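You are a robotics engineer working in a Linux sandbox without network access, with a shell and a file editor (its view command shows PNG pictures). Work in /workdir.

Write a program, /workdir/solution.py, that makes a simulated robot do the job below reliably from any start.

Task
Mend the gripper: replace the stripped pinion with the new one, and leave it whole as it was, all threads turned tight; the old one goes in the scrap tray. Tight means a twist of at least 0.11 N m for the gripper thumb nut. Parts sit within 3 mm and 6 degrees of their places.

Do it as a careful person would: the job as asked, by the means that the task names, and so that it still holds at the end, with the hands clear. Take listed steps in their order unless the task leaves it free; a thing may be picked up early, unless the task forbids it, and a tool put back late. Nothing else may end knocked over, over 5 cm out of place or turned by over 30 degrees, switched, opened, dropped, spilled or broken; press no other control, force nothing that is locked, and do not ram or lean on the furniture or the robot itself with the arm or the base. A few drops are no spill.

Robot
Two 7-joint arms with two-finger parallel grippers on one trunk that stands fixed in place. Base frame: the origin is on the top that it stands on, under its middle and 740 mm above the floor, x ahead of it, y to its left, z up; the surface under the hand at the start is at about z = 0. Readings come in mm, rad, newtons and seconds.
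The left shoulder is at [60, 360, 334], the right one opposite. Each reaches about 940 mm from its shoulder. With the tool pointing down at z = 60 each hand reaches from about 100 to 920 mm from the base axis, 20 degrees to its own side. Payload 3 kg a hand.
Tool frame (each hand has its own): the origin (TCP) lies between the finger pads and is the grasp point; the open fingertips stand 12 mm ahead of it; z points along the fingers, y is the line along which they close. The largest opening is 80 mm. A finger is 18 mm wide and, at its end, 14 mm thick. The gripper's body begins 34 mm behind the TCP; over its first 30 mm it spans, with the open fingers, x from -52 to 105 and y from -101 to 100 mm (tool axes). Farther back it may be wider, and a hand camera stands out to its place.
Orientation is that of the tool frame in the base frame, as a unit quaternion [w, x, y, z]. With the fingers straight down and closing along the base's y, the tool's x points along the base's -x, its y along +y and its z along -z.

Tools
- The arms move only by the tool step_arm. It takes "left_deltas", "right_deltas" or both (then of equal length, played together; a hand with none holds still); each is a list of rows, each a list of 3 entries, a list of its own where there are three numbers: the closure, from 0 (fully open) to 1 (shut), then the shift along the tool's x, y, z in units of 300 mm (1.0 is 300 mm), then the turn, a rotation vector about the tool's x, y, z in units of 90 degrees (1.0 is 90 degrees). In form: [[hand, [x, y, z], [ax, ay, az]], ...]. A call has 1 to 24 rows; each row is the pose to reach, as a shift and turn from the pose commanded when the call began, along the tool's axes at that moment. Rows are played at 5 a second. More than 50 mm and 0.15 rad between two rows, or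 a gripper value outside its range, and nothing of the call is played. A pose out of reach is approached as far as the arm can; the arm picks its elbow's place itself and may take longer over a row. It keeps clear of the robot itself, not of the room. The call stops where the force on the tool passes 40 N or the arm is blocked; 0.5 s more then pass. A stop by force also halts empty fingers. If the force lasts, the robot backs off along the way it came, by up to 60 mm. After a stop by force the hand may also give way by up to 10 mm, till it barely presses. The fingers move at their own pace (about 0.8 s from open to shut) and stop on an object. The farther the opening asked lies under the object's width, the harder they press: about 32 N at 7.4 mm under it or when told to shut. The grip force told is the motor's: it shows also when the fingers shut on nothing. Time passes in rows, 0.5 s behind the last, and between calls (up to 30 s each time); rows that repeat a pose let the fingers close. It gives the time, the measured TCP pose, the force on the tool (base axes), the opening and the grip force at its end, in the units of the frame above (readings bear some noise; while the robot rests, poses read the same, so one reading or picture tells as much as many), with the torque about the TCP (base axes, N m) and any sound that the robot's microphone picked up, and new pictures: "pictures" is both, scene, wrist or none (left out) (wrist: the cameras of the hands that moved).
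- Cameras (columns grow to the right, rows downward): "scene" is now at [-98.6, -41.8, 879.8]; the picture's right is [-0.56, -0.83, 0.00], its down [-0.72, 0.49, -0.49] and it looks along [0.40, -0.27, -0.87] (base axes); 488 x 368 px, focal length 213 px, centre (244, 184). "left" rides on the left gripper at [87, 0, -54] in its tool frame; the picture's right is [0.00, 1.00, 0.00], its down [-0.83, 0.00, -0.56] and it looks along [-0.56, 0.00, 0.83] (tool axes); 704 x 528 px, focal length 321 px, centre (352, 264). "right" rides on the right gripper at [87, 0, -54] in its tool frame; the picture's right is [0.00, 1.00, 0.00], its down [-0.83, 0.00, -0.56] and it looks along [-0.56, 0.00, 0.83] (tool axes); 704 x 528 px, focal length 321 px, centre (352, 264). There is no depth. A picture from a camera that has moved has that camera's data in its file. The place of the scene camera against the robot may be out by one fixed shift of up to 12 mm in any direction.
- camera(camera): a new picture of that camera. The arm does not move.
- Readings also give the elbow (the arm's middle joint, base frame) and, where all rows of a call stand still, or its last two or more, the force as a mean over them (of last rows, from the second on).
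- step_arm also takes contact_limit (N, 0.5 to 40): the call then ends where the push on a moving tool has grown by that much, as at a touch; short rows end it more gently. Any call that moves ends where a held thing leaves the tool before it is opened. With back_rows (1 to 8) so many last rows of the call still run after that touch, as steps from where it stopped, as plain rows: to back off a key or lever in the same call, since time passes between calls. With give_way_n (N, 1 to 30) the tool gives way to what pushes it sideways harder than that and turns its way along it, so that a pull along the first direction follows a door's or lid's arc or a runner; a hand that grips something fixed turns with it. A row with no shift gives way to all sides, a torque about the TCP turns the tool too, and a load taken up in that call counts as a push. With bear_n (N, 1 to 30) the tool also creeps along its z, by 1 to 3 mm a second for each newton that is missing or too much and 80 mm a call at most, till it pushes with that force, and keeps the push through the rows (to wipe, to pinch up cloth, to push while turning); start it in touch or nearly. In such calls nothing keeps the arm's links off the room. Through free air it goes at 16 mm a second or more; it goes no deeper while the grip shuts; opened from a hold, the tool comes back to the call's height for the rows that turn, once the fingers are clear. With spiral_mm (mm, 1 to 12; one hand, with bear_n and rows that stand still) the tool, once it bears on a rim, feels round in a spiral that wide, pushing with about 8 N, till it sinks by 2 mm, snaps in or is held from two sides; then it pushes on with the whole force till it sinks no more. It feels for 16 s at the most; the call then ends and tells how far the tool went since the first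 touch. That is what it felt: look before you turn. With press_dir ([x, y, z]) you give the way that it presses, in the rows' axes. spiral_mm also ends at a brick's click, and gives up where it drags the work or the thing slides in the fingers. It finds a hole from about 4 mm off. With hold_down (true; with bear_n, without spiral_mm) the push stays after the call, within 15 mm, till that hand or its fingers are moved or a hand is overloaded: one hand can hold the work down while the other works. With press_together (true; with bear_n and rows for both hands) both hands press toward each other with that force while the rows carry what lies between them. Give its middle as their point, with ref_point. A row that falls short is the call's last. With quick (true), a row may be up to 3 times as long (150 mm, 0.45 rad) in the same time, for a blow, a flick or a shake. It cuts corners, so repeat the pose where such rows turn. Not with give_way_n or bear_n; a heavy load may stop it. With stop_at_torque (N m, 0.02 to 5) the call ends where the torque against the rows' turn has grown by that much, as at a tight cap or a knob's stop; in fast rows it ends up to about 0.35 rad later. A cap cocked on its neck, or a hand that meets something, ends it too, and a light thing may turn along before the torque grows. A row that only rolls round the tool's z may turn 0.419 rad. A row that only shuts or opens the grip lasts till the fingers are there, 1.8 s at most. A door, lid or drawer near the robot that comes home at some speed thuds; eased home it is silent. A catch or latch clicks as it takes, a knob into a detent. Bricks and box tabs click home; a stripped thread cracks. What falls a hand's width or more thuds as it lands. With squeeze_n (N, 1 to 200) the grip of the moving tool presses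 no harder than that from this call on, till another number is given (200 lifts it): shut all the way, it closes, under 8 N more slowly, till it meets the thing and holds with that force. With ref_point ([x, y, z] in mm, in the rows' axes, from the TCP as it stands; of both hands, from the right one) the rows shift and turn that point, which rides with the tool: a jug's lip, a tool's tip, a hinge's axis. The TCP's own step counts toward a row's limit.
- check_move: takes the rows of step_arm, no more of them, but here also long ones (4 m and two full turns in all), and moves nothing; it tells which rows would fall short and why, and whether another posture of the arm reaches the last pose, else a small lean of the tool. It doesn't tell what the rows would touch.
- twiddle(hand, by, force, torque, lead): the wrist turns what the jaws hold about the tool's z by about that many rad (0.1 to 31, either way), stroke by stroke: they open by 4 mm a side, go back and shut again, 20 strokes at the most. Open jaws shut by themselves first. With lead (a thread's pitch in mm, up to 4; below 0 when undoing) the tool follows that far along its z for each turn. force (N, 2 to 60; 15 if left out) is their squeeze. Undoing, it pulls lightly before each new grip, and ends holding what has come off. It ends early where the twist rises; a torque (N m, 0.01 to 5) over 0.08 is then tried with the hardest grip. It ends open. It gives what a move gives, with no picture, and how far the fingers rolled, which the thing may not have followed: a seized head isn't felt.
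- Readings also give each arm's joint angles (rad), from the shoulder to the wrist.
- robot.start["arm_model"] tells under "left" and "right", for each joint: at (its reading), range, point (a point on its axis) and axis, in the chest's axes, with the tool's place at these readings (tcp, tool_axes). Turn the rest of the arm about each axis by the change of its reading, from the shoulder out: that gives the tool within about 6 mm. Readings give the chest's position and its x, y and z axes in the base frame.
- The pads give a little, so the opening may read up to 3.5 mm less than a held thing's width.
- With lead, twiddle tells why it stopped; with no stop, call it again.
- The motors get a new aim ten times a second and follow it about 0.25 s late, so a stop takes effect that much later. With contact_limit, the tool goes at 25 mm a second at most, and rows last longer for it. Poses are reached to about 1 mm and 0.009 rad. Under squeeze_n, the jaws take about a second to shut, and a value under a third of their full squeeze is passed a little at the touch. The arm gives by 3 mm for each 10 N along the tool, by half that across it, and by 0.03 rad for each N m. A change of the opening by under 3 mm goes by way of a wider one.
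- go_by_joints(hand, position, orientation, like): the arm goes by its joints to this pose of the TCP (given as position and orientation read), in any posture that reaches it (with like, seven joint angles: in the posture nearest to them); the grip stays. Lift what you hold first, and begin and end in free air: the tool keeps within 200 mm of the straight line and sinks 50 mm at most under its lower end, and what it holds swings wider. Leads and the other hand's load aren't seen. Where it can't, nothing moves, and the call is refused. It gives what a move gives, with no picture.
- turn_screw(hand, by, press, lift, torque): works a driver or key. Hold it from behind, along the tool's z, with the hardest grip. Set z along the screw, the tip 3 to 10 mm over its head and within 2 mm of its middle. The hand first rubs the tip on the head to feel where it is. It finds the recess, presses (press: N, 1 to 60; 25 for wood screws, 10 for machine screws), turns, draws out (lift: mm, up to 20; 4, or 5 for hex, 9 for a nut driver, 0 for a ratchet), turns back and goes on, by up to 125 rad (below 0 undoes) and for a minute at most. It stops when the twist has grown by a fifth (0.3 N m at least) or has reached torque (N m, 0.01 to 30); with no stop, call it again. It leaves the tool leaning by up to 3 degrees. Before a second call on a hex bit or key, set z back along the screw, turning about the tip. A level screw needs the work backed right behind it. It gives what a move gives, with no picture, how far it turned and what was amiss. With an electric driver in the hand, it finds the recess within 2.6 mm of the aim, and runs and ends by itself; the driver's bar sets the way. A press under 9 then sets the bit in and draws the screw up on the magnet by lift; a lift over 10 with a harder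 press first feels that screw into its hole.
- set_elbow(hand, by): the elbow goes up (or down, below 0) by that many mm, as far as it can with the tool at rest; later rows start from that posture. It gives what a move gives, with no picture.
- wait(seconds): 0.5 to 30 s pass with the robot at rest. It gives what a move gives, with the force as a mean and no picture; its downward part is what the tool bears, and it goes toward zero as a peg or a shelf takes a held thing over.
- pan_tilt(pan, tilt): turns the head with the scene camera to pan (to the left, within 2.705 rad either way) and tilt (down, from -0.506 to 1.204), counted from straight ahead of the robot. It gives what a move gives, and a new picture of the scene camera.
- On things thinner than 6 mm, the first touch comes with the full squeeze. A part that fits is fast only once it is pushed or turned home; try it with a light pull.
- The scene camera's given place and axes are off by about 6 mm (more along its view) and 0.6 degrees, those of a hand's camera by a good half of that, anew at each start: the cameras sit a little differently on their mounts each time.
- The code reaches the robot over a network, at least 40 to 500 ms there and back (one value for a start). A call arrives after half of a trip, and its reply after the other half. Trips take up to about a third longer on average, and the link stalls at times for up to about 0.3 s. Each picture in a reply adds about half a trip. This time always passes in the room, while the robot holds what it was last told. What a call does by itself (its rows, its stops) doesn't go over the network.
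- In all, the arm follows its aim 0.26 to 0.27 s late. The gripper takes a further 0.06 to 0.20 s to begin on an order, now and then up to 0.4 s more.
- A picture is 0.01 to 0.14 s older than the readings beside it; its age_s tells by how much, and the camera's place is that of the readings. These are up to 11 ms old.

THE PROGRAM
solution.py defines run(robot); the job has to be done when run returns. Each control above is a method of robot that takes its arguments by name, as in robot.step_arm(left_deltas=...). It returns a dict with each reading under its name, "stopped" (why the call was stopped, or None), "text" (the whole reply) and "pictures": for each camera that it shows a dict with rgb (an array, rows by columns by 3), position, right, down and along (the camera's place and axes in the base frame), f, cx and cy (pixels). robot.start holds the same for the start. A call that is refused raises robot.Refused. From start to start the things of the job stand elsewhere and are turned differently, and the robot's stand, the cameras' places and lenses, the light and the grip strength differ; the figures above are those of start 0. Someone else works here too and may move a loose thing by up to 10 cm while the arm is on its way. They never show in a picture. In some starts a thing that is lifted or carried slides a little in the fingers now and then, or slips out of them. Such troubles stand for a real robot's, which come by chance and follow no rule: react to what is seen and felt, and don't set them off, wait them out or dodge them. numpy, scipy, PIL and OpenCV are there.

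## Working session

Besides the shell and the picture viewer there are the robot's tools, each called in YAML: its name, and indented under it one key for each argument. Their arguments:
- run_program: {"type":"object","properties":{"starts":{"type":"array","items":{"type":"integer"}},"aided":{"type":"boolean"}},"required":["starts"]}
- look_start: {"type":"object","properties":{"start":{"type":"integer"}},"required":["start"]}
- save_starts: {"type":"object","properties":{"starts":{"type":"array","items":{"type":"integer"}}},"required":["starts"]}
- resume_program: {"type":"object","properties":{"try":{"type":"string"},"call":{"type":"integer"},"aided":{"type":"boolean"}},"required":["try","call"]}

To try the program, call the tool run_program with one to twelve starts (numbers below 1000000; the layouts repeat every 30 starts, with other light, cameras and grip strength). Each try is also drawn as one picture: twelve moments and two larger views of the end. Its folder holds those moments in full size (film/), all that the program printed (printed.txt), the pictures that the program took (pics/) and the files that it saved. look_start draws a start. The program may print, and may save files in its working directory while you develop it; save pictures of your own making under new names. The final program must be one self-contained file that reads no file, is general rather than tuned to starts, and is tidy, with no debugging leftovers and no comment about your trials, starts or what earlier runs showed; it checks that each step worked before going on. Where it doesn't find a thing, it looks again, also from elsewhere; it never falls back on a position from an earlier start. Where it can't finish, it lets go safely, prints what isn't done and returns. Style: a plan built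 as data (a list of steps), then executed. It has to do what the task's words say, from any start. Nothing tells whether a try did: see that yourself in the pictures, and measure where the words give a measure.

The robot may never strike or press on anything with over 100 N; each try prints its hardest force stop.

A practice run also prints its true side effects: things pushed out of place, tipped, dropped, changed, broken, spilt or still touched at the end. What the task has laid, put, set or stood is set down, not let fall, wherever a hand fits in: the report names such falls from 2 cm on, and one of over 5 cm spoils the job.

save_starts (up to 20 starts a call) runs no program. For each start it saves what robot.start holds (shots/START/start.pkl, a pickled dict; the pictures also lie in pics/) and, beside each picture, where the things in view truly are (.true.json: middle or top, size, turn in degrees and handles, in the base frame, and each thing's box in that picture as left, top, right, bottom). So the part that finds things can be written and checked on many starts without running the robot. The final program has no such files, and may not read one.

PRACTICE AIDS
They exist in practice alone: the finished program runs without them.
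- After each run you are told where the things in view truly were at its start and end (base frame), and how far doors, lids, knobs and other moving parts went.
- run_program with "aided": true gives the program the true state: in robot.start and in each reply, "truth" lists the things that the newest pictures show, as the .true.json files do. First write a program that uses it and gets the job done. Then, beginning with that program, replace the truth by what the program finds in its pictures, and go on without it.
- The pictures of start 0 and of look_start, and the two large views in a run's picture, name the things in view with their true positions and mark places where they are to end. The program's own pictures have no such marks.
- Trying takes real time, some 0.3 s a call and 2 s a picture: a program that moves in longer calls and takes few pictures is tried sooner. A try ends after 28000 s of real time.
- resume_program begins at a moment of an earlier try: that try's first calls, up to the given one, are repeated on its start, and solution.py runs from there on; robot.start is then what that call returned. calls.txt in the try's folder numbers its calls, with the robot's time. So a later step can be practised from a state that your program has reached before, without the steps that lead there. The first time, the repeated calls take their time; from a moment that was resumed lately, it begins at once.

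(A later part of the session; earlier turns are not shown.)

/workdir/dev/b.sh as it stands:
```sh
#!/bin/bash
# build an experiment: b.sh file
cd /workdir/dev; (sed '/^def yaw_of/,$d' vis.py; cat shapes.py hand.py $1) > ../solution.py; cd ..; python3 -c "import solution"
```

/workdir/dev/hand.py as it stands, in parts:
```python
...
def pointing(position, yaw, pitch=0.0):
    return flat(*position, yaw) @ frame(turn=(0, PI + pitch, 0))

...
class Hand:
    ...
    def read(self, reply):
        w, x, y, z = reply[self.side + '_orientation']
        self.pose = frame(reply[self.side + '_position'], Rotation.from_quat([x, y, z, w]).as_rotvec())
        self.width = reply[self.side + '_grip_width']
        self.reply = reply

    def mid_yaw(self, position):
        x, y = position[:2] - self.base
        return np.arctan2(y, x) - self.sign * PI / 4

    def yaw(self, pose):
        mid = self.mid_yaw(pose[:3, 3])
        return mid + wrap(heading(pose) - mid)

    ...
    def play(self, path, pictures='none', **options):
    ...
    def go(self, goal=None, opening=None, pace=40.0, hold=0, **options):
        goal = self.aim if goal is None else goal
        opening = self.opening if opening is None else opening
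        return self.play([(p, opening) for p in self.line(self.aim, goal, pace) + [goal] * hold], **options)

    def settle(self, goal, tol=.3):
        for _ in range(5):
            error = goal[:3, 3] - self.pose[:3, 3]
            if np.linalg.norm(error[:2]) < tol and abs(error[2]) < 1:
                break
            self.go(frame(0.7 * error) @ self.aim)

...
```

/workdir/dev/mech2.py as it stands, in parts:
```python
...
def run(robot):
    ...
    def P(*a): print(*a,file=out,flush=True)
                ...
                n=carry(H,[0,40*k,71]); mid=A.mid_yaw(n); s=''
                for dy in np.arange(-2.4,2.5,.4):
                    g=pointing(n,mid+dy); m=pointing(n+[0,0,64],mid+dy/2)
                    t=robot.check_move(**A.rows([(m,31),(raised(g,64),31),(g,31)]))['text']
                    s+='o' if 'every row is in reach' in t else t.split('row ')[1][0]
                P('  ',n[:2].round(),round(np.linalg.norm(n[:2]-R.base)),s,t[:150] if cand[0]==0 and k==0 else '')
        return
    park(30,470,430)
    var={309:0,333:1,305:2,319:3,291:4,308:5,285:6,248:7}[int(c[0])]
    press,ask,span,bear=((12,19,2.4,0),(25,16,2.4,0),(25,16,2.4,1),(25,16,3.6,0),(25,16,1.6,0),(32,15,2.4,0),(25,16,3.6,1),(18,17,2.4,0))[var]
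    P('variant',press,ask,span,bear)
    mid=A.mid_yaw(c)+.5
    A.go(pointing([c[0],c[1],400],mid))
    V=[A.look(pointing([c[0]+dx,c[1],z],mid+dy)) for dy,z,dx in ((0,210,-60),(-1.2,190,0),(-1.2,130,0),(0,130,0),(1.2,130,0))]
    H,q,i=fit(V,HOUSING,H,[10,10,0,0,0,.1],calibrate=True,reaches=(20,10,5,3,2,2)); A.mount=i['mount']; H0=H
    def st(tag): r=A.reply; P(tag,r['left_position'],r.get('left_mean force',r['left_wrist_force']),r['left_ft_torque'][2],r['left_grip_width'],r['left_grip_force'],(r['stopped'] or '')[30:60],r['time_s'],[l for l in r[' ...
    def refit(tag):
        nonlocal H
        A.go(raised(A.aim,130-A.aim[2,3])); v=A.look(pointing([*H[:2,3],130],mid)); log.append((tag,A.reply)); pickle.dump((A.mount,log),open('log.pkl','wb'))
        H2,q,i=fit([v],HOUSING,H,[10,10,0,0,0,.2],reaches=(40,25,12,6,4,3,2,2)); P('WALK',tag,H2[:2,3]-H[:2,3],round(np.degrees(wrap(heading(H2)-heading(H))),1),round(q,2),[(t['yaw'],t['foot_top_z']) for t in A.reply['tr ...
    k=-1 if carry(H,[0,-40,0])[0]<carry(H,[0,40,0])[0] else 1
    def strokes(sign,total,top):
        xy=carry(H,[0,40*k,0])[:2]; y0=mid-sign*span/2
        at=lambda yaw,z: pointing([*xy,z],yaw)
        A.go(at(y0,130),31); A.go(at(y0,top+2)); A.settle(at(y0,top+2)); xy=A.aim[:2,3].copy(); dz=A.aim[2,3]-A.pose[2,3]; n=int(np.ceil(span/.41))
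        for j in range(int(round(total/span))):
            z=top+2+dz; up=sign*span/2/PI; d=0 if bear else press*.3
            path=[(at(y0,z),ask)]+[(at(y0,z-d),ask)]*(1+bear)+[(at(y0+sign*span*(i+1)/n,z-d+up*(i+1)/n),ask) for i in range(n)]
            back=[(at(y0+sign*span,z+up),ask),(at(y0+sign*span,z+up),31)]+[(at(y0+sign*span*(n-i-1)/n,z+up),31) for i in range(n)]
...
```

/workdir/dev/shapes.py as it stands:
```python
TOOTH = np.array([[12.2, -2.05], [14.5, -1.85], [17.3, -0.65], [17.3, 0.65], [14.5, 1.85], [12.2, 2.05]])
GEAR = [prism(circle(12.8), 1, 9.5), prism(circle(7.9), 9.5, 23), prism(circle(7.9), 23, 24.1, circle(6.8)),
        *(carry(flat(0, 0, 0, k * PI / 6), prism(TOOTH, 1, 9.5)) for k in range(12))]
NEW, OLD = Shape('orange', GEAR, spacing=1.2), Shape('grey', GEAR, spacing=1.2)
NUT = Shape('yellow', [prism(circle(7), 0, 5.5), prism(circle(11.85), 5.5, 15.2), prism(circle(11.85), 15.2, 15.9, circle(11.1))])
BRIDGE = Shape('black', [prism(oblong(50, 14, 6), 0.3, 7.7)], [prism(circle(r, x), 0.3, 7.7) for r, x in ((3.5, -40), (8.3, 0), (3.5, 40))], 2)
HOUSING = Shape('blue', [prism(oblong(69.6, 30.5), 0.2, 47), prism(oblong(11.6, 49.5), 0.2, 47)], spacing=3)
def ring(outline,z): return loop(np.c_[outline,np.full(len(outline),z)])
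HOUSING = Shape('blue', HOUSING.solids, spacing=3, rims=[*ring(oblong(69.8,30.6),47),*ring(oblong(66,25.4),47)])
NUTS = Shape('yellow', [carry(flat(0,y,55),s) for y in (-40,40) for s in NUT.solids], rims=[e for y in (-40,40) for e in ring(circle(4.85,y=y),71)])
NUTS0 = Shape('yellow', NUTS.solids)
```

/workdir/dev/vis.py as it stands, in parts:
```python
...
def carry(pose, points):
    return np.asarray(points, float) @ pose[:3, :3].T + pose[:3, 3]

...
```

run_program:
  starts: [2,8,12,18,20,23,24,6,4,17,26]
  aided: true

```text
start 2: the program ran to its end; ended at 185 s after 104 calls; force stops 0; side effects: none; picture: runs/012_start2/film.png
truly, at the start (base frame, mm): gripper housing middle [309.0, -117.0, 33.0], turned -106.0 degrees; gripper jaw middle [297.0, -128.0, 65.0], turned -106.0 degrees; gripper jaw middle [320.0, -107.0, 65.0], turned 74.0 degrees; pinion middle [324.0, 54.0, 12.0], turned 74.0 degrees; bearing bridge middle [309.0, -117.0, 51.0], turned -106.0 degrees; gripper thumb nut middle [270.0, -106.0, 63.0], turned -106.0 degrees; gripper thumb nut middle [347.0, -128.0, 63.0], turned -106.0 degrees; stripped pinion middle [309.0, -117.0, 48.0], turned -106.0 degrees; grip scrap tray top [146.0, -136.0, 4.0], turned -8.0 degrees; gripper leaflet middle [553.0, -140.0, 133.0], turned -92.0 degrees; pinion board middle [344.0, 151.0, 7.0], turned -100.0 degrees
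truly, at the end (base frame, mm): gripper housing middle [302.0, -130.0, 33.0], turned -127.0 degrees; gripper jaw middle [287.0, -136.0, 65.0], turned -127.0 degrees; gripper jaw middle [316.0, -124.0, 65.0], turned 53.0 degrees; pinion middle [324.0, 54.0, 12.0], turned 74.0 degrees; bearing bridge middle [302.0, -130.0, 51.0], turned -127.0 degrees; gripper thumb nut middle [270.0, -106.0, 63.0], turned -145.0 degrees; gripper thumb nut middle [334.0, -154.0, 63.0], turned -127.0 degrees; stripped pinion middle [302.0, -130.0, 48.0], turned -127.0 degrees; grip scrap tray top [146.0, -136.0, 4.0], turned -8.0 degrees; scrap tray middle [146.0, -136.0, 12.0], turned -8.0 degrees; gripper leaflet middle [553.0, -140.0, 133.0], turned -92.0 degrees; pinion board middle [344.0, 151.0, 7.0], turned -100.0 degrees

start 8: the program ran to its end; ended at 178 s after 101 calls; force stops 0; side effects: none; picture: runs/012_start8/film.png
truly, at the start (base frame, mm): gripper housing middle [333.0, -118.0, 33.0], turned -81.0 degrees; gripper jaw middle [327.0, -133.0, 65.0], turned -81.0 degrees; gripper jaw middle [338.0, -104.0, 65.0], turned 99.0 degrees; pinion middle [278.0, 67.0, 20.0], turned 168.0 degrees; bearing bridge middle [333.0, -118.0, 51.0], turned -81.0 degrees; gripper thumb nut middle [293.0, -125.0, 63.0], turned -81.0 degrees; gripper thumb nut middle [372.0, -112.0, 63.0], turned -81.0 degrees; gripper leaflet middle [540.0, -232.0, 133.0], turned -91.0 degrees; scrap tray middle [255.0, -387.0, 12.0], turned -68.0 degrees; pinion board middle [313.0, 97.0, 7.0], turned -100.0 degrees
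truly, at the end (base frame, mm): gripper housing middle [333.0, -119.0, 33.0], turned -83.0 degrees; gripper jaw middle [327.0, -133.0, 65.0], turned -84.0 degrees; gripper jaw middle [339.0, -104.0, 65.0], turned 96.0 degrees; pinion middle [278.0, 67.0, 20.0], turned 168.0 degrees; bearing bridge middle [333.0, -119.0, 51.0], turned -83.0 degrees; gripper thumb nut middle [294.0, -124.0, 63.0], turned -106.0 degrees; gripper thumb nut middle [373.0, -114.0, 63.0], turned -83.0 degrees; stripped pinion middle [333.0, -119.0, 48.0], turned -83.0 degrees; gripper leaflet middle [540.0, -232.0, 133.0], turned -91.0 degrees; pinion board middle [313.0, 97.0, 7.0], turned -100.0 degrees; scrap tray middle [255.0, -387.0, 12.0], turned -68.0 degrees

start 12: the program crashed; ended at 50 s after 17 calls; force stops 1, the hardest at 40 N; side effects: grip jaw b is still touched; picture: runs/012_start12/film.png
truly, at the start (base frame, mm): gripper housing middle [305.0, -65.0, 33.0], turned -104.0 degrees; gripper jaw middle [294.0, -76.0, 65.0], turned -104.0 degrees; gripper jaw middle [316.0, -54.0, 65.0], turned 76.0 degrees; pinion middle [105.0, -154.0, 12.0], turned -27.0 degrees; bearing bridge middle [305.0, -65.0, 51.0], turned -104.0 degrees; gripper thumb nut middle [266.0, -55.0, 63.0], turned -104.0 degrees; gripper thumb nut middle [344.0, -75.0, 63.0], turned -104.0 degrees; grip scrap tray top [265.0, -397.0, 4.0], turned -103.0 degrees; gripper leaflet middle [503.0, -140.0, 133.0], turned -92.0 degrees; scrap tray middle [265.0, -397.0, 12.0], turned -103.0 degrees; pinion board middle [302.0, 141.0, 7.0], turned -108.0 degrees
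truly, at the end (base frame, mm): gripper housing middle [303.0, -41.0, 33.0], turned -15.0 degrees; gripper jaw middle [325.0, -56.0, 65.0], turned -15.0 degrees; gripper jaw middle [278.0, -27.0, 65.0], turned 165.0 degrees; pinion middle [105.0, -154.0, 12.0], turned -27.0 degrees; bearing bridge middle [303.0, -41.0, 51.0], turned -15.0 degrees; gripper thumb nut middle [293.0, -80.0, 63.0], turned -99.0 degrees; gripper thumb nut middle [313.0, -3.0, 63.0], turned -15.0 degrees; stripped pinion middle [303.0, -42.0, 48.0], turned 35.0 degrees; pinion board middle [302.0, 141.0, 7.0], turned -108.0 degrees; gripper leaflet middle [503.0, -140.0, 133.0], turned -92.0 degrees; scrap tray middle [265.0, -397.0, 12.0], turned -103.0 degrees
Traceback (most recent call last):
  File "solution.py", line 321, in run
    top=strokes(1,14.4,71); refit('undo')
  File "solution.py", line 318, in strokes
    else: A.play(path+back,**({'bear_n':press} if bear else {}))
          ~~~~~~^^^^^^^^^^^^^^^^^^^^^^^^^^^^^^^^^^^^^^^^^^^^^^^^
  File "solution.py", line 241, in play
    self.read(self.robot.step_arm(**self.rows(part), pictures=pictures if last else 'none', **options))
              ~~~~~~~~~~~~~~~~~~~^^^^^^^^^^^^^^^^^^^^^^^^^^^^^^^^^^^^^^^^^^^^^^^^^^^^^^^^^^^^^^^^^^^^^
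Refused: row 1 steps farther than a row can; nothing moved

start 18: the program ran to its end; ended at 200 s after 108 calls; force stops 0; side effects: none; picture: runs/012_start18/film.png
truly, at the start (base frame, mm): gripper housing middle [319.0, -122.0, 33.0], turned -80.0 degrees; gripper jaw middle [314.0, -136.0, 65.0], turned -80.0 degrees; gripper jaw middle [325.0, -107.0, 65.0], turned 100.0 degrees; pinion middle [301.0, 60.0, 12.0], turned 66.0 degrees; bearing bridge middle [319.0, -122.0, 51.0], turned -80.0 degrees; grip scrap tray top [384.0, -459.0, 4.0], turned -52.0 degrees; gripper leaflet middle [607.0, -173.0, 133.0], turned -88.0 degrees; scrap tray middle [384.0, -459.0, 12.0], turned -52.0 degrees; pinion board middle [404.0, 69.0, 7.0], turned -117.0 degrees
truly, at the end (base frame, mm): gripper housing middle [321.0, -132.0, 33.0], turned -92.0 degrees; gripper jaw middle [312.0, -145.0, 65.0], turned -92.0 degrees; gripper jaw middle [329.0, -118.0, 65.0], turned 88.0 degrees; pinion middle [301.0, 60.0, 12.0], turned 66.0 degrees; bearing bridge middle [321.0, -132.0, 51.0], turned -92.0 degrees; gripper thumb nut middle [281.0, -130.0, 63.0], turned -120.0 degrees; gripper thumb nut middle [361.0, -133.0, 63.0], turned -92.0 degrees; stripped pinion middle [321.0, -131.0, 48.0], turned -92.0 degrees; grip scrap tray top [384.0, -459.0, 4.0], turned -52.0 degrees; pinion board middle [404.0, 69.0, 7.0], turned -117.0 degrees; gripper leaflet middle [607.0, -173.0, 133.0], turned -88.0 degrees; scrap tray middle [384.0, -459.0, 12.0], turned -52.0 degrees

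start 20: the program ran to its end; ended at 185 s after 115 calls; force stops 0; side effects: none; picture: runs/012_start20/film.png
truly, at the start (base frame, mm): gripper housing middle [291.0, -113.0, 33.0], turned -102.0 degrees; gripper jaw middle [280.0, -124.0, 65.0], turned -102.0 degrees; gripper jaw middle [301.0, -101.0, 65.0], turned 78.0 degrees; pinion middle [287.0, 6.0, 12.0], turned 34.0 degrees; bearing bridge middle [291.0, -113.0, 51.0], turned -102.0 degrees; gripper thumb nut middle [252.0, -104.0, 63.0], turned -102.0 degrees; gripper thumb nut middle [330.0, -121.0, 63.0], turned -102.0 degrees; grip scrap tray top [323.0, -388.0, 4.0], turned -103.0 degrees; gripper leaflet middle [580.0, -28.0, 133.0], turned -94.0 degrees; scrap tray middle [323.0, -388.0, 12.0], turned -103.0 degrees; pinion board middle [363.0, 126.0, 7.0], turned -121.0 degrees
truly, at the end (base frame, mm): gripper housing middle [289.0, -120.0, 33.0], turned -112.0 degrees; gripper jaw middle [276.0, -129.0, 65.0], turned -112.0 degrees; gripper jaw middle [301.0, -111.0, 65.0], turned 67.0 degrees; pinion middle [287.0, 6.0, 12.0], turned 34.0 degrees; bearing bridge middle [289.0, -120.0, 51.0], turned -112.0 degrees; gripper thumb nut middle [252.0, -104.0, 63.0], turned -139.0 degrees; gripper thumb nut middle [326.0, -135.0, 63.0], turned -112.0 degrees; stripped pinion middle [289.0, -119.0, 48.0], turned -114.0 degrees; grip scrap tray top [323.0, -388.0, 4.0], turned -103.0 degrees; pinion board middle [363.0, 126.0, 7.0], turned -121.0 degrees; gripper leaflet middle [580.0, -28.0, 133.0], turned -94.0 degrees; scrap tray middle [323.0, -388.0, 12.0], turned -103.0 degrees

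start 23: the program crashed; ended at 34 s after 19 calls; force stops 1, the hardest at 40 N; side effects: grip nut0 is still touched; picture: runs/012_start23/film.png
truly, at the start (base frame, mm): gripper housing middle [308.0, -100.0, 33.0], turned -56.0 degrees; gripper jaw middle [309.0, -116.0, 65.0], turned -56.0 degrees; gripper jaw middle [307.0, -85.0, 65.0], turned 124.0 degrees; pinion middle [231.0, 115.0, 12.0], turned 73.0 degrees; bearing bridge middle [308.0, -100.0, 51.0], turned -56.0 degrees; grip scrap tray top [286.0, -276.0, 4.0], turned -1.0 degrees; gripper leaflet middle [545.0, -212.0, 133.0], turned -84.0 degrees; scrap tray middle [286.0, -276.0, 12.0], turned -1.0 degrees; pinion board middle [311.0, 134.0, 7.0], turned -97.0 degrees
truly, at the end (base frame, mm): gripper housing middle [309.0, -101.0, 33.0], turned -56.0 degrees; gripper jaw middle [310.0, -116.0, 65.0], turned -56.0 degrees; gripper jaw middle [308.0, -85.0, 65.0], turned 124.0 degrees; pinion middle [231.0, 115.0, 12.0], turned 73.0 degrees; bearing bridge middle [309.0, -101.0, 51.0], turned -56.0 degrees; gripper thumb nut middle [276.0, -123.0, 63.0], turned 82.0 degrees; gripper thumb nut middle [342.0, -78.0, 63.0], turned -56.0 degrees; stripped pinion middle [309.0, -101.0, 48.0], turned -56.0 degrees; grip scrap tray top [286.0, -276.0, 4.0], turned -1.0 degrees; scrap tray middle [286.0, -276.0, 12.0], turned -1.0 degrees; pinion board middle [311.0, 134.0, 7.0], turned -97.0 degrees; gripper leaflet middle [545.0, -212.0, 133.0], turned -84.0 degrees
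Traceback (most recent call last):
  File "solution.py", line 321, in run
    top=strokes(1,14.4,71); refit('undo')
  File "solution.py", line 317, in strokes
    if j==1: A.play(path,**({'bear_n':press} if bear else {})); st('  mid'); A.play(back)
                                                                             ~~~~~~^^^^^^
  File "solution.py", line 241, in play
    self.read(self.robot.step_arm(**self.rows(part), pictures=pictures if last else 'none', **options))
              ~~~~~~~~~~~~~~~~~~~^^^^^^^^^^^^^^^^^^^^^^^^^^^^^^^^^^^^^^^^^^^^^^^^^^^^^^^^^^^^^^^^^^^^^
Refused: row 1 steps farther than a row can; nothing moved

start 24: the program ran to its end; ended at 194 s after 109 calls; force stops 2, the hardest at 40 N; side effects: none; picture: runs/012_start24/film.png
truly, at the start (base frame, mm): gripper housing middle [285.0, 3.0, 33.0], turned -56.0 degrees; gripper jaw middle [286.0, -13.0, 65.0], turned -56.0 degrees; gripper jaw middle [284.0, 19.0, 65.0], turned 124.0 degrees; pinion middle [414.0, 9.0, 12.0], turned -74.0 degrees; bearing bridge middle [285.0, 3.0, 51.0], turned -56.0 degrees; grip scrap tray top [403.0, -235.0, 4.0], turned -89.0 degrees; gripper leaflet middle [597.0, 56.0, 133.0], turned -96.0 degrees; scrap tray middle [403.0, -235.0, 12.0], turned -89.0 degrees; pinion board middle [365.0, 311.0, 7.0], turned -82.0 degrees
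truly, at the end (base frame, mm): gripper housing middle [260.0, 62.0, 33.0], turned 84.0 degrees; gripper jaw middle [268.0, 69.0, 65.0], turned 85.0 degrees; gripper jaw middle [251.0, 55.0, 65.0], turned -96.0 degrees; pinion middle [446.0, -9.0, 12.0], turned -16.0 degrees; bearing bridge middle [260.0, 62.0, 51.0], turned 84.0 degrees; gripper thumb nut middle [299.0, 58.0, 64.0], turned 128.0 degrees; gripper thumb nut middle [220.0, 66.0, 63.0], turned 84.0 degrees; stripped pinion middle [260.0, 62.0, 48.0], turned 62.0 degrees; grip scrap tray top [403.0, -235.0, 4.0], turned -89.0 degrees; scrap tray middle [403.0, -235.0, 12.0], turned -89.0 degrees; gripper leaflet middle [597.0, 56.0, 133.0], turned -96.0 degrees; pinion board middle [365.0, 311.0, 7.0], turned -82.0 degrees

start 6: the program ran to its end; ended at 179 s after 110 calls; force stops 0; side effects: none; picture: runs/012_start6/film.png
truly, at the start (base frame, mm): gripper housing middle [248.0, 20.0, 33.0], turned -105.0 degrees; gripper jaw middle [237.0, 9.0, 65.0], turned -105.0 degrees; gripper jaw middle [260.0, 31.0, 65.0], turned 75.0 degrees; pinion middle [374.0, 96.0, 12.0], turned -120.0 degrees; bearing bridge middle [248.0, 20.0, 51.0], turned -105.0 degrees; grip scrap tray top [331.0, -148.0, 4.0], turned 80.0 degrees; gripper leaflet middle [605.0, -72.0, 133.0], turned -82.0 degrees; pinion board middle [363.0, 233.0, 7.0], turned -75.0 degrees; scrap tray middle [331.0, -148.0, 12.0], turned 80.0 degrees
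truly, at the end (base frame, mm): gripper housing middle [246.0, 19.0, 33.0], turned -110.0 degrees; gripper jaw middle [234.0, 9.0, 65.0], turned -110.0 degrees; gripper jaw middle [258.0, 29.0, 65.0], turned 70.0 degrees; pinion middle [374.0, 96.0, 12.0], turned -120.0 degrees; bearing bridge middle [246.0, 19.0, 51.0], turned -110.0 degrees; gripper thumb nut middle [208.0, 33.0, 63.0], turned -131.0 degrees; gripper thumb nut middle [284.0, 6.0, 63.0], turned -110.0 degrees; stripped pinion middle [246.0, 19.0, 48.0], turned -109.0 degrees; grip scrap tray top [331.0, -148.0, 4.0], turned 80.0 degrees; scrap tray middle [331.0, -148.0, 12.0], turned 80.0 degrees; gripper leaflet middle [605.0, -72.0, 133.0], turned -82.0 degrees

start 4: the program ran to its end; ended at 219 s after 364 calls; force stops 0; side effects: none; picture: runs/012_start4/film.png
truly, at the start (base frame, mm): gripper housing middle [209.0, -229.0, 33.0], turned -95.0 degrees; gripper jaw middle [200.0, -242.0, 65.0], turned -95.0 degrees; gripper jaw middle [218.0, -216.0, 65.0], turned 85.0 degrees; pinion middle [258.0, -16.0, 12.0], turned 122.0 degrees; bearing bridge middle [209.0, -229.0, 51.0], turned -95.0 degrees; grip scrap tray top [286.0, -404.0, 4.0], turned -62.0 degrees; gripper leaflet middle [527.0, -102.0, 133.0], turned -88.0 degrees; scrap tray middle [286.0, -404.0, 12.0], turned -62.0 degrees; pinion board middle [321.0, 88.0, 7.0], turned -82.0 degrees
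truly, at the end (base frame, mm): gripper housing middle [209.0, -229.0, 33.0], turned -95.0 degrees; gripper jaw middle [200.0, -242.0, 65.0], turned -95.0 degrees; gripper jaw middle [218.0, -216.0, 65.0], turned 85.0 degrees; pinion middle [258.0, -16.0, 12.0], turned 122.0 degrees; bearing bridge middle [209.0, -229.0, 51.0], turned -95.0 degrees; grip scrap tray top [286.0, -404.0, 4.0], turned -62.0 degrees; pinion board middle [321.0, 88.0, 7.0], turned -82.0 degrees; gripper leaflet middle [527.0, -102.0, 133.0], turned -88.0 degrees; scrap tray middle [286.0, -404.0, 12.0], turned -62.0 degrees

start 17: the program ran to its end; ended at 103 s after 364 calls; force stops 0; side effects: none; picture: runs/012_start17/film.png
truly, at the start (base frame, mm): gripper housing middle [211.0, -191.0, 33.0], turned -95.0 degrees; gripper jaw middle [202.0, -204.0, 65.0], turned -95.0 degrees; gripper jaw middle [220.0, -178.0, 65.0], turned 85.0 degrees; bearing bridge middle [211.0, -191.0, 51.0], turned -95.0 degrees; grip scrap tray top [294.0, -393.0, 4.0], turned -112.0 degrees; gripper leaflet middle [521.0, -269.0, 133.0], turned -86.0 degrees; scrap tray middle [294.0, -393.0, 12.0], turned -112.0 degrees
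truly, at the end (base frame, mm): gripper housing middle [211.0, -191.0, 33.0], turned -95.0 degrees; gripper jaw middle [202.0, -204.0, 65.0], turned -95.0 degrees; gripper jaw middle [220.0, -178.0, 65.0], turned 85.0 degrees; bearing bridge middle [211.0, -191.0, 51.0], turned -95.0 degrees; grip scrap tray top [294.0, -393.0, 4.0], turned -112.0 degrees; pinion board middle [271.0, 128.0, 7.0], turned -108.0 degrees; gripper leaflet middle [521.0, -269.0, 133.0], turned -86.0 degrees; scrap tray middle [294.0, -393.0, 12.0], turned -112.0 degrees

start 26: the program ran to its end; ended at 181 s after 364 calls; force stops 0; side effects: none; picture: runs/012_start26/film.png
truly, at the start (base frame, mm): gripper housing middle [170.0, -170.0, 33.0], turned -60.0 degrees; gripper jaw middle [170.0, -185.0, 65.0], turned -60.0 degrees; gripper jaw middle [170.0, -154.0, 65.0], turned 120.0 degrees; pinion middle [342.0, -193.0, 12.0], turned 100.0 degrees; bearing bridge middle [170.0, -170.0, 51.0], turned -60.0 degrees; gripper thumb nut middle [136.0, -190.0, 63.0], turned -60.0 degrees; gripper thumb nut middle [205.0, -150.0, 63.0], turned -60.0 degrees; grip scrap tray top [375.0, -451.0, 4.0], turned -71.0 degrees; scrap tray middle [375.0, -451.0, 12.0], turned -71.0 degrees; gripper leaflet middle [604.0, -185.0, 133.0], turned -99.0 degrees; pinion board middle [353.0, 35.0, 7.0], turned -96.0 degrees
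truly, at the end (base frame, mm): gripper housing middle [170.0, -170.0, 33.0], turned -60.0 degrees; gripper jaw middle [170.0, -185.0, 65.0], turned -60.0 degrees; gripper jaw middle [170.0, -154.0, 65.0], turned 120.0 degrees; pinion middle [342.0, -193.0, 12.0], turned 100.0 degrees; bearing bridge middle [170.0, -170.0, 51.0], turned -60.0 degrees; gripper thumb nut middle [136.0, -190.0, 63.0], turned -60.0 degrees; gripper thumb nut middle [205.0, -150.0, 63.0], turned -60.0 degrees; grip scrap tray top [375.0, -451.0, 4.0], turned -71.0 degrees; pinion board middle [353.0, 35.0, 7.0], turned -96.0 degrees; gripper leaflet middle [604.0, -185.0, 133.0], turned -99.0 degrees
```

```bash
cd /workdir; for s in 2 8 18 20 6; do echo "== $s"; cat runs/012_start$s/out.txt | sed 's/  */ /g' | grep -v '^ end' | awk '/more/{m++; if(m%3!=0) next} {print}' | cut -c1-170; done; head -5 runs/012_start{12,23}/out.txt | cut -c1-150
```

```text
== 2
variant 12 19 2.4 0
 mid [270.2, -107.2, 74.1] [-0.3, -0.1, 10.2] -0.02 23.0 20.4 38.2 
WALK undo [-0.94 0.69] 1.0 0.64 [(1.0, [57.0, 73.0]), (-105.0, [55.0, 71.0])]
 mid [269.2, -106.6, 74.1] [-1.1, 0.1, 6.7] 0.0 23.3 20.4 73.8 
WALK do [ 0.8 -0.83] -1.3 0.67 [(32.0, [55.0, 71.0]), (-106.0, [55.0, 71.0])]
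pressed [270.3, -106.4, 73.6] [-0.9, 2.7, 9.6] 0.01 23.0 20.5 102.1 
turned [269.9, -107.0, 73.3] [-1.3, 0.2, 6.5] 0.02 23.0 20.4 107.7 
 angle 1.917
pressed [269.9, -106.2, 74.1] [-2.2, 3.1, 9.9] -0.02 22.9 20.4 114.7 
turned [270.1, -107.2, 73.3] [0.7, 0.4, 0.9] 0.12 22.8 18.7 the torque grew by the amount 119.2 
 angle 0.908
again [270.2, -107.1, 73.3] [-1.79, 0.85, 6.82] 0.0 22.8 19.6 120.5 
 more 0.117 0.028 0.004 [0.9, -0.9, 6.6] 73.1 [('housing', -110.0), ('umb nut', -125.0), ('umb nut', -110.0)] 
 more 0.24 0.038 0.022 [0.3, 1.8, 5.6] 73.3 [('housing', -116.0), ('umb nut', -132.0), ('umb nut', -116.0)] 
 more 0.356 0.023 0.041 [-0.1, -0.3, 4.7] 73.2 [('housing', -121.0), ('umb nut', -138.0), ('umb nut', -121.0)] 
 more 0.477 0.06 0.039 [1.2, 0.0, 5.2] 72.7 [('housing', -127.0), ('umb nut', -145.0), ('umb nut', -127.0)] 
WALK tight [ -6.37 -12.95] -20.6 0.58 [(-145.0, [55.0, 71.0]), (-127.0, [55.0, 71.0])]
== 8
variant 25 16 2.4 0
 mid [293.5, -126.0, 73.2] [-2.0, 3.1, 15.1] 0.05 22.9 27.3 31.4 
WALK undo [-0.99 -0.13] -0.2 0.7 [(23.0, [57.0, 73.0]), (-81.0, [55.0, 71.0])]
 mid [292.9, -125.7, 73.6] [-2.0, 3.5, 16.1] -0.03 22.7 26.7 71.8 
WALK do [ 0.26 -1.05] -1.4 0.71 [(54.0, [55.0, 71.0]), (-83.0, [55.0, 71.0])]
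pressed [292.0, -125.2, 73.0] [-3.2, 4.2, 15.8] 0.0 22.4 26.5 97.5 
turned [292.8, -125.4, 72.1] [-1.1, 1.0, 13.0] 0.0 22.4 26.6 103.1 
 angle 1.917
pressed [293.7, -125.5, 73.5] [-2.2, 3.8, 15.3] -0.01 23.0 27.2 109.4 
turned [293.4, -125.8, 73.1] [-0.2, 1.5, 1.2] -0.02 23.0 26.6 the torque grew by the amount 112.6 
 angle 0.664
again [293.4, -125.8, 73.1] [-0.47, 4.17, 13.97] 0.0 23.0 27.3 113.9 
 more 0.116 0.058 0.033 [-0.4, 2.9, 13.4] 72.7 [('housing', -83.0), ('umb nut', -100.0), ('umb nut', -83.0)] 
 more 0.235 0.088 0.062 [1.0, -0.4, 12.2] 72.3 [('housing', -83.0), ('umb nut', -105.0), ('umb nut', -83.0)] 
 more 0.348 0.078 0.036 [-2.1, 0.3, 10.8] 71.7 [('housing', -83.0), ('umb nut', -106.0), ('umb nut', -83.0)] 
 more 0.477 -0.025 0.027 [-2.4, -0.5, 10.2] 70.8 [('housing', -83.0), ('umb nut', -106.0), ('umb nut', -83.0)] 
WALK tight [1.66 0.6 ] -0.3 0.72 [(-106.0, [55.0, 71.0]), (-83.0, [55.0, 71.0])]
== 18
variant 25 16 3.6 0
 mid [280.3, -130.7, 74.7] [-2.1, -0.8, 15.7] 0.03 22.7 35.1 39.2 
WALK undo [-0.15 -0.58] 0.1 0.7 [(28.0, [57.0, 73.0]), (-80.0, [55.0, 71.0])]
 mid [280.7, -130.6, 73.5] [-0.5, 1.5, 16.6] -0.02 22.8 35.3 77.7 
WALK do [ 0.35 -1.29] -0.2 0.68 [(131.0, [55.0, 71.0]), (-80.0, [55.0, 71.0])]
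pressed [280.4, -131.3, 73.3] [-1.3, 3.5, 14.4] 0.01 22.9 35.5 101.1 
turned [280.3, -131.8, 72.8] [-1.6, 4.7, 18.5] -0.04 22.9 35.5 106.8 
 angle 1.918
pressed [280.6, -131.2, 74.0] [-1.9, 3.1, 15.0] -0.03 22.6 35.6 114.4 
turned [280.1, -132.0, 73.3] [-4.6, 4.4, 17.7] 0.1 22.6 35.4 120.3 
 angle 1.918
pressed [280.5, -130.7, 74.0] [-2.3, 6.0, 18.8] 0.03 22.9 35.7 127.6 
turned [280.6, -131.3, 73.8] [-2.9, 3.0, 3.2] 0.03 22.9 35.6 the torque grew by the amount 129.0 
 angle 0.142
again [280.8, -131.6, 73.8] [-1.49, 1.7, 15.36] 0.06 22.9 35.6 130.4 
 more 0.106 0.1 0.023 [-2.3, 2.5, 15.0] 73.7 [('housing', -80.0), ('umb nut', -101.0), ('umb nut', -80.0)] 
 more 0.229 0.108 0.043 [-0.2, -2.1, 14.4] 73.4 [('housing', -84.0), ('umb nut', -108.0), ('umb nut', -84.0)] 
 more 0.352 0.088 0.068 [0.4, 0.2, 13.5] 73.2 [('housing', -88.0), ('umb nut', -114.0), ('umb nut', -88.0)] 
 more 0.471 0.115 0.032 [0.4, 1.2, 13.1] 72.9 [('housing', -92.0), ('umb nut', -119.0), ('umb nut', -91.0)] 
WALK tight [ 1.3 -8.03] -11.5 0.68 [(-120.0, [55.0, 71.0]), (-92.0, [55.0, 71.0])]
== 20
variant 25 16 1.6 0
 mid [252.2, -105.2, 73.0] [-1.6, 3.5, 18.8] -0.01 22.8 32.1 32.2 
WALK undo [-0.54 -0.16] -1.2 0.67 [(-3.0, [57.0, 73.0]), (-103.0, [55.0, 71.0])]
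 mid [251.4, -103.8, 74.7] [-1.0, 5.6, 18.7] 0.0 23.0 32.7 75.5 
WALK do [-0.27 -1.67] -1.7 0.69 [(71.0, [55.0, 71.0]), (-105.0, [55.0, 71.0])]
pressed [251.5, -105.2, 73.6] [-2.0, 2.3, 18.0] 0.0 23.0 32.8 107.8 
turned [251.8, -105.2, 72.7] [-2.2, 4.1, 17.1] 0.06 23.0 32.6 113.3 
 angle 1.921
pressed [251.9, -104.2, 73.5] [-2.4, 4.8, 17.1] -0.02 22.8 32.5 119.5 
turned [251.2, -104.5, 72.8] [-0.1, -0.9, -0.2] 0.0 22.8 32.4 the torque grew by the amount 124.3 
 angle 1.325
again [251.3, -104.5, 72.8] [-4.62, 2.62, 17.07] 0.03 22.8 32.7 125.6 
 more 0.118 0.032 0.019 [-4.1, -0.7, 13.8] 72.2 [('housing', -104.0), ('umb nut', -120.0), ('umb nut', -104.0)] 
 more 0.236 0.082 0.054 [-1.9, -1.4, 13.1] 71.9 [('housing', -105.0), ('umb nut', -126.0), ('umb nut', -105.0)] 
 more 0.356 0.092 0.026 [-0.4, 1.4, 15.1] 71.4 [('housing', -108.0), ('umb nut', -132.0), ('umb nut', -108.0)] 
 more 0.474 0.075 0.018 [0.1, 0.0, 12.4] 71.1 [('housing', -112.0), ('umb nut', -138.0), ('umb nut', -112.0)] 
WALK tight [-1.09 -4.89] -7.4 0.66 [(-139.0, [55.0, 71.0]), (-112.0, [55.0, 71.0])]
== 6
variant 18 17 2.4 0
 mid [209.0, 29.5, 73.5] [-3.1, -0.1, 12.3] -0.04 23.3 22.5 35.9 
WALK undo [-1.77 1.8 ] 0.3 0.64 [(-5.0, [57.0, 73.0]), (-105.0, [55.0, 71.0])]
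 mid [207.4, 31.7, 74.5] [-2.8, 6.5, 18.5] -0.02 22.7 22.8 74.8 
WALK do [-0.17 0.46] -1.5 0.65 [(31.0, [55.0, 71.0]), (-106.0, [55.0, 71.0])]
pressed [208.8, 32.7, 72.3] [-0.6, 3.7, 11.5] 0.02 22.9 22.0 103.7 
turned [208.0, 32.0, 71.6] [-3.2, -1.7, 11.8] -0.02 22.9 22.7 109.1 
 angle 1.923
pressed [207.4, 32.9, 72.8] [-1.7, 2.3, 11.4] -0.02 23.4 22.8 115.7 
turned [208.8, 32.2, 71.1] [-0.3, -1.4, 0.1] 0.04 23.2 22.6 the torque grew by the amount 119.0 
 angle 0.637
again [208.8, 32.3, 71.1] [0.96, 0.28, 9.89] 0.02 23.2 23.1 120.3 
 more 0.113 0.032 0.036 [1.0, -1.1, 9.6] 70.9 [('housing', -106.0), ('umb nut', -121.0), ('umb nut', -106.0)] 
 more 0.239 0.05 0.03 [-0.3, -0.5, 9.1] 70.9 [('housing', -107.0), ('umb nut', -125.0), ('umb nut', -107.0)] 
 more 0.354 0.015 0.043 [0.4, 1.3, 11.5] 70.9 [('housing', -107.0), ('umb nut', -125.0), ('umb nut', -107.0)] 
 more 0.479 0.03 0.095 [2.0, 0.0, 10.3] 70.9 [('housing', -110.0), ('umb nut', -131.0), ('umb nut', -110.0)] 
WALK tight [-0.53 -2.71] -3.6 0.64 [(-131.0, [55.0, 71.0]), (-110.0, [55.0, 71.0])]
==> runs/012_start12/out.txt <==
variant 25 16 2.4 1
  end [266.1, -56.1, 73.4] [0.0, -0.1, 0.7] 0.0 30.6 0.0  33.7 
  mid [267.7, -56.6, 68.5] [1.4, 1.9, 17.1] -0.01 24.1 28.4  36.8 
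  end [267.7, -59.1, 51.4] [1.6, 2.5, 24.4] 0.09 30.5 0.1  45.5 
  end [265.4, -55.1, 57.6] [-0.2, -0.1, 0.9] 0.01 20.0 0.2  the force on the tool passed  49.0 

==> runs/012_start23/out.txt <==
variant 32 15 2.4 0
  end [276.1, -122.1, 72.6] [-0.4, -0.3, 0.8] -0.02 31.5 0.0  31.9 
  mid [275.7, -123.3, 72.7] [-0.5, 0.8, 0.7] -0.03 22.8 22.5 the force on the tool passed i 33.4 
```

```bash
cd /workdir; for s in 4 17 26; do echo "== $s"; cat runs/012_start$s/out.txt | sed 's/  */ /g' | awk '/^\(/{printf "\n%s %s %s ", $1,$2,$3; if($NF!="None") printf "STOP"; next} {for(i=1;i<=NF;i++) if($i ~ /^[o123]+$/ && length($i)==13) printf " %s:%s", $(i-1), $i}'; echo; done; grep -m2 fall runs/012_start4/out.txt; head -1 runs/012_start4/out.txt
```

```text
== 4

(0, 330, 750)  173:1111111111111 198:223oooooo33o3 228:22ooooooooooo
(-25, 330, 750)  173:2233oooo31111 198:223oooooo33o3 228:22ooooooooooo
(-50, 330, 750)  173:2233oooo33333 198:223oooooo33o3 228:22ooooooooooo
(0, 470, 430)  173:1111111111111 198:223oooooo33o3 228:22ooooooooooo
(60, 600, 430)  173:1111111111111 198:223oooooo33o3 228:22ooooooooooo
(100, 650, 430)  173:2233oooo33333 198:223oooooo33o3 228:22ooooooooooo
(129, 650, 430)  173:2233oooo33333 198:223oooooo33o3 228:22ooooooooooo
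(129, 400, 750)  173:2233oooo33333 198:223oooooo33o3 228:22ooooooooooo
(145, 650, 430)  173:2233oooo33333 198:223oooooo33o3 228:22ooooooooooo
== 17

(0, 330, 750)  205:22oooooooo3oo 227:22ooooooooooo 253:22ooooooooooo
(-25, 330, 750)  205:22oooooooo3oo 227:22ooooooooooo 253:22ooooooooooo
(-50, 330, 750)  205:22oooooooo3oo 227:22ooooooooooo 253:22ooooooooooo
(0, 470, 430)  205:22oooooooo3oo 227:22ooooooooooo 253:22ooooooooooo
(60, 600, 430)  205:22oooooooo3oo 227:22ooooooooooo 253:22ooooooooooo
(100, 650, 430)  205:22oooooooo3oo 227:22ooooooooooo 253:22ooooooooooo
(129, 650, 430)  205:22oooooooo3oo 227:22ooooooooooo 253:22ooooooooooo
(129, 400, 750)  205:22oooooooo3oo 227:22ooooooooooo 253:22ooooooooooo
(145, 650, 430)  205:22oooooooo3oo 227:22ooooooooooo 253:22ooooooooooo
== 26

(0, 330, 750)  186:1111111111111 220:22ooooooooooo 255:22ooooooooooo
(-25, 330, 750)  186:2221111211111 220:22ooooooooooo 255:22ooooooooooo
(-50, 330, 750)  186:22333ooooo33o 220:22ooooooooooo 255:22ooooooooooo
(0, 470, 430)  186:1111111111111 220:22ooooooooooo 255:22ooooooooooo
(60, 600, 430)  186:22333ooooo33o 220:22ooooooooooo 255:22ooooooooooo
(100, 650, 430)  186:22333ooooo33o 220:22ooooooooooo 255:22ooooooooooo
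(129, 650, 430)  186:22333ooooo33o 220:22ooooooooooo 255:22ooooooooooo
(129, 400, 750)  186:22333ooooo33o 220:22ooooooooooo 255:22ooooooooooo
(145, 650, 430)  186:22333ooooo33o 220:22ooooooooooo 255:22ooooooooooo
   [ 209. -229.] 198 223oooooo33o3 left hand would fall short: row 3 (row 3: the arm would meet the robot's body; short by 13.0 mm and 0.0 rad; no clear posture reaches the last pose fr
   [ 209. -229.] 198 223oooooo33o3 left hand would fall short: row 3 (row 3: the arm would meet the robot's body; short by 13.0 mm and 0.0 rad; no clear posture reaches the last pose fr
(0, 330, 750) [ 391.6 -360.3  749.6] [-0.222, -0.305, 0.14, 1.227, 0.051, 2.213, -0.056] None
```

```bash
cd /workdir/dev; python3 - <<'E'
s=open('mech2.py').read()
a=s.index("    var={309"); b=s.index("    mid=A.mid_yaw(c)+.5")
s=s[:a]+s[b:]
a=s.index("    k=-1 if carry(H")
s=s[:a]+'''    def state():
        r=robot.camera(camera='left')['truth']; hy=[t['yaw'] for t in r if 'hous' in t['name'] or 'bridge' in t['name']][0]
        n=min([t for t in r if 'nut' in t['name']],key=lambda t:np.linalg.norm(t['centre'][:2]-A.pose[:2,3]))
        return 'housing',hy,'rel',(n['yaw']-hy+180)%360-180
    A.go(pointing([*c[:2],130],mid+.5),31)
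    for th in (.02,.04,.06,.09):
        y=A.yaw(A.aim); stop=A.play([(pointing([*c[:2],130],y-.1*(i+1)),31) for i in range(8)],stop_at_torque=th); P('air',th,bool(stop),round(y-A.yaw(A.pose),2)); A.go(pointing([*c[:2],130],mid+.5))
    for k,d in ((-1,8),(1,12)):
        xy=carry(H,[0,40*k,0])[:2]; at=lambda yaw,z: pointing([*xy,z],yaw); y=mid+.4
        A.go(at(y,130),31); A.go(at(y,73.5)); A.settle(at(y,73.5)); xy=A.aim[:2,3].copy(); z=A.aim[2,3]
        for th in (.08,.12,.16,.2,.25,.3,.4):
            A.play([(at(y,z),0)]+[(at(y,z-d*f),0) for f in (.4,.7,.9,1)]); f0=A.reply['left_wrist_force'][2]; g0=A.reply['left_grip_force']
            if A.reply['stopped']: P('STOP',A.reply['stopped'])
            else:
                stop=A.play([(at(y-.1*(i+1),z-d),0) for i in range(6)],stop_at_torque=th); r=A.reply
                P('d',d,'th',th,'press',f0,'grip',g0,'->',(stop or '-')[34:50],'turn',round(np.degrees(y-A.yaw(A.pose))),'F',r['left_wrist_force'][2],'T',r['left_ft_torque'][2],'z',A.pose[2,3],*state(),[l for l in r['text'].split('\\n') if 'sound' in l or 'crack' in l] or '')
            ye=A.yaw(A.aim); A.play([(at(ye,z),0),(at(ye,z),31)]); A.go(at(y,z))
        refit('tight')
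'''
open('mech3.py','w').write(s)
E
./b.sh mech3.py
```

```text
(no output)
```

run_program:
  starts: [8,18,23]
  aided: true

```text
start 8: the program ran to its end; ended at 153 s after 101 calls; force stops 0; side effects: none; picture: runs/013_start8/film.png
truly, at the start (base frame, mm): gripper housing middle [333.0, -118.0, 33.0], turned -81.0 degrees; gripper jaw middle [327.0, -133.0, 65.0], turned -81.0 degrees; gripper jaw middle [338.0, -104.0, 65.0], turned 99.0 degrees; pinion middle [278.0, 67.0, 20.0], turned 168.0 degrees; bearing bridge middle [333.0, -118.0, 51.0], turned -81.0 degrees; gripper thumb nut middle [293.0, -125.0, 63.0], turned -81.0 degrees; gripper thumb nut middle [372.0, -112.0, 63.0], turned -81.0 degrees; gripper leaflet middle [540.0, -232.0, 133.0], turned -91.0 degrees; scrap tray middle [255.0, -387.0, 12.0], turned -68.0 degrees; pinion board middle [313.0, 97.0, 7.0], turned -100.0 degrees
truly, at the end (base frame, mm): gripper housing middle [305.0, -165.0, 33.0], turned -164.0 degrees; gripper jaw middle [290.0, -162.0, 65.0], turned -164.0 degrees; gripper jaw middle [320.0, -169.0, 65.0], turned 17.0 degrees; pinion middle [278.0, 67.0, 20.0], turned 168.0 degrees; bearing bridge middle [305.0, -165.0, 51.0], turned -164.0 degrees; gripper thumb nut middle [294.0, -127.0, 63.0], turned 169.0 degrees; gripper thumb nut middle [316.0, -204.0, 63.0], turned -164.0 degrees; stripped pinion middle [305.0, -165.0, 48.0], turned -164.0 degrees; gripper leaflet middle [540.0, -232.0, 133.0], turned -91.0 degrees; pinion board middle [313.0, 97.0, 7.0], turned -100.0 degrees; scrap tray middle [255.0, -387.0, 12.0], turned -68.0 degrees

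start 18: the program ran to its end; ended at 165 s after 106 calls; force stops 0; side effects: none; picture: runs/013_start18/film.png
truly, at the start (base frame, mm): gripper housing middle [319.0, -122.0, 33.0], turned -80.0 degrees; gripper jaw middle [314.0, -136.0, 65.0], turned -80.0 degrees; gripper jaw middle [325.0, -107.0, 65.0], turned 100.0 degrees; pinion middle [301.0, 60.0, 12.0], turned 66.0 degrees; bearing bridge middle [319.0, -122.0, 51.0], turned -80.0 degrees; grip scrap tray top [384.0, -459.0, 4.0], turned -52.0 degrees; gripper leaflet middle [607.0, -173.0, 133.0], turned -88.0 degrees; scrap tray middle [384.0, -459.0, 12.0], turned -52.0 degrees; pinion board middle [404.0, 69.0, 7.0], turned -117.0 degrees
truly, at the end (base frame, mm): gripper housing middle [292.0, -170.0, 33.0], turned -163.0 degrees; gripper jaw middle [277.0, -167.0, 65.0], turned -163.0 degrees; gripper jaw middle [307.0, -174.0, 65.0], turned 17.0 degrees; pinion middle [301.0, 60.0, 12.0], turned 66.0 degrees; bearing bridge middle [292.0, -170.0, 51.0], turned -163.0 degrees; gripper thumb nut middle [281.0, -132.0, 63.0], turned 168.0 degrees; gripper thumb nut middle [304.0, -208.0, 63.0], turned -163.0 degrees; stripped pinion middle [292.0, -170.0, 48.0], turned -164.0 degrees; grip scrap tray top [384.0, -459.0, 4.0], turned -52.0 degrees; pinion board middle [404.0, 69.0, 7.0], turned -117.0 degrees; gripper leaflet middle [607.0, -173.0, 133.0], turned -88.0 degrees; scrap tray middle [384.0, -459.0, 12.0], turned -52.0 degrees

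start 23: the program ran to its end; ended at 148 s after 101 calls; force stops 0; side effects: none; picture: runs/013_start23/film.png
truly, at the start (base frame, mm): gripper housing middle [308.0, -100.0, 33.0], turned -56.0 degrees; gripper jaw middle [309.0, -116.0, 65.0], turned -56.0 degrees; gripper jaw middle [307.0, -85.0, 65.0], turned 124.0 degrees; pinion middle [231.0, 115.0, 12.0], turned 73.0 degrees; bearing bridge middle [308.0, -100.0, 51.0], turned -56.0 degrees; grip scrap tray top [286.0, -276.0, 4.0], turned -1.0 degrees; gripper leaflet middle [545.0, -212.0, 133.0], turned -84.0 degrees; scrap tray middle [286.0, -276.0, 12.0], turned -1.0 degrees; pinion board middle [311.0, 134.0, 7.0], turned -97.0 degrees
truly, at the end (base frame, mm): gripper housing middle [301.0, -149.0, 33.0], turned -138.0 degrees; gripper jaw middle [286.0, -152.0, 65.0], turned -137.0 degrees; gripper jaw middle [316.0, -146.0, 65.0], turned 42.0 degrees; pinion middle [231.0, 115.0, 12.0], turned 73.0 degrees; bearing bridge middle [301.0, -149.0, 51.0], turned -138.0 degrees; gripper thumb nut middle [274.0, -120.0, 63.0], turned -162.0 degrees; gripper thumb nut middle [328.0, -179.0, 63.0], turned -138.0 degrees; stripped pinion middle [301.0, -149.0, 48.0], turned -138.0 degrees; grip scrap tray top [286.0, -276.0, 4.0], turned -1.0 degrees; scrap tray middle [286.0, -276.0, 12.0], turned -1.0 degrees; gripper leaflet middle [545.0, -212.0, 133.0], turned -84.0 degrees; pinion board middle [311.0, 134.0, 7.0], turned -97.0 degrees
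```

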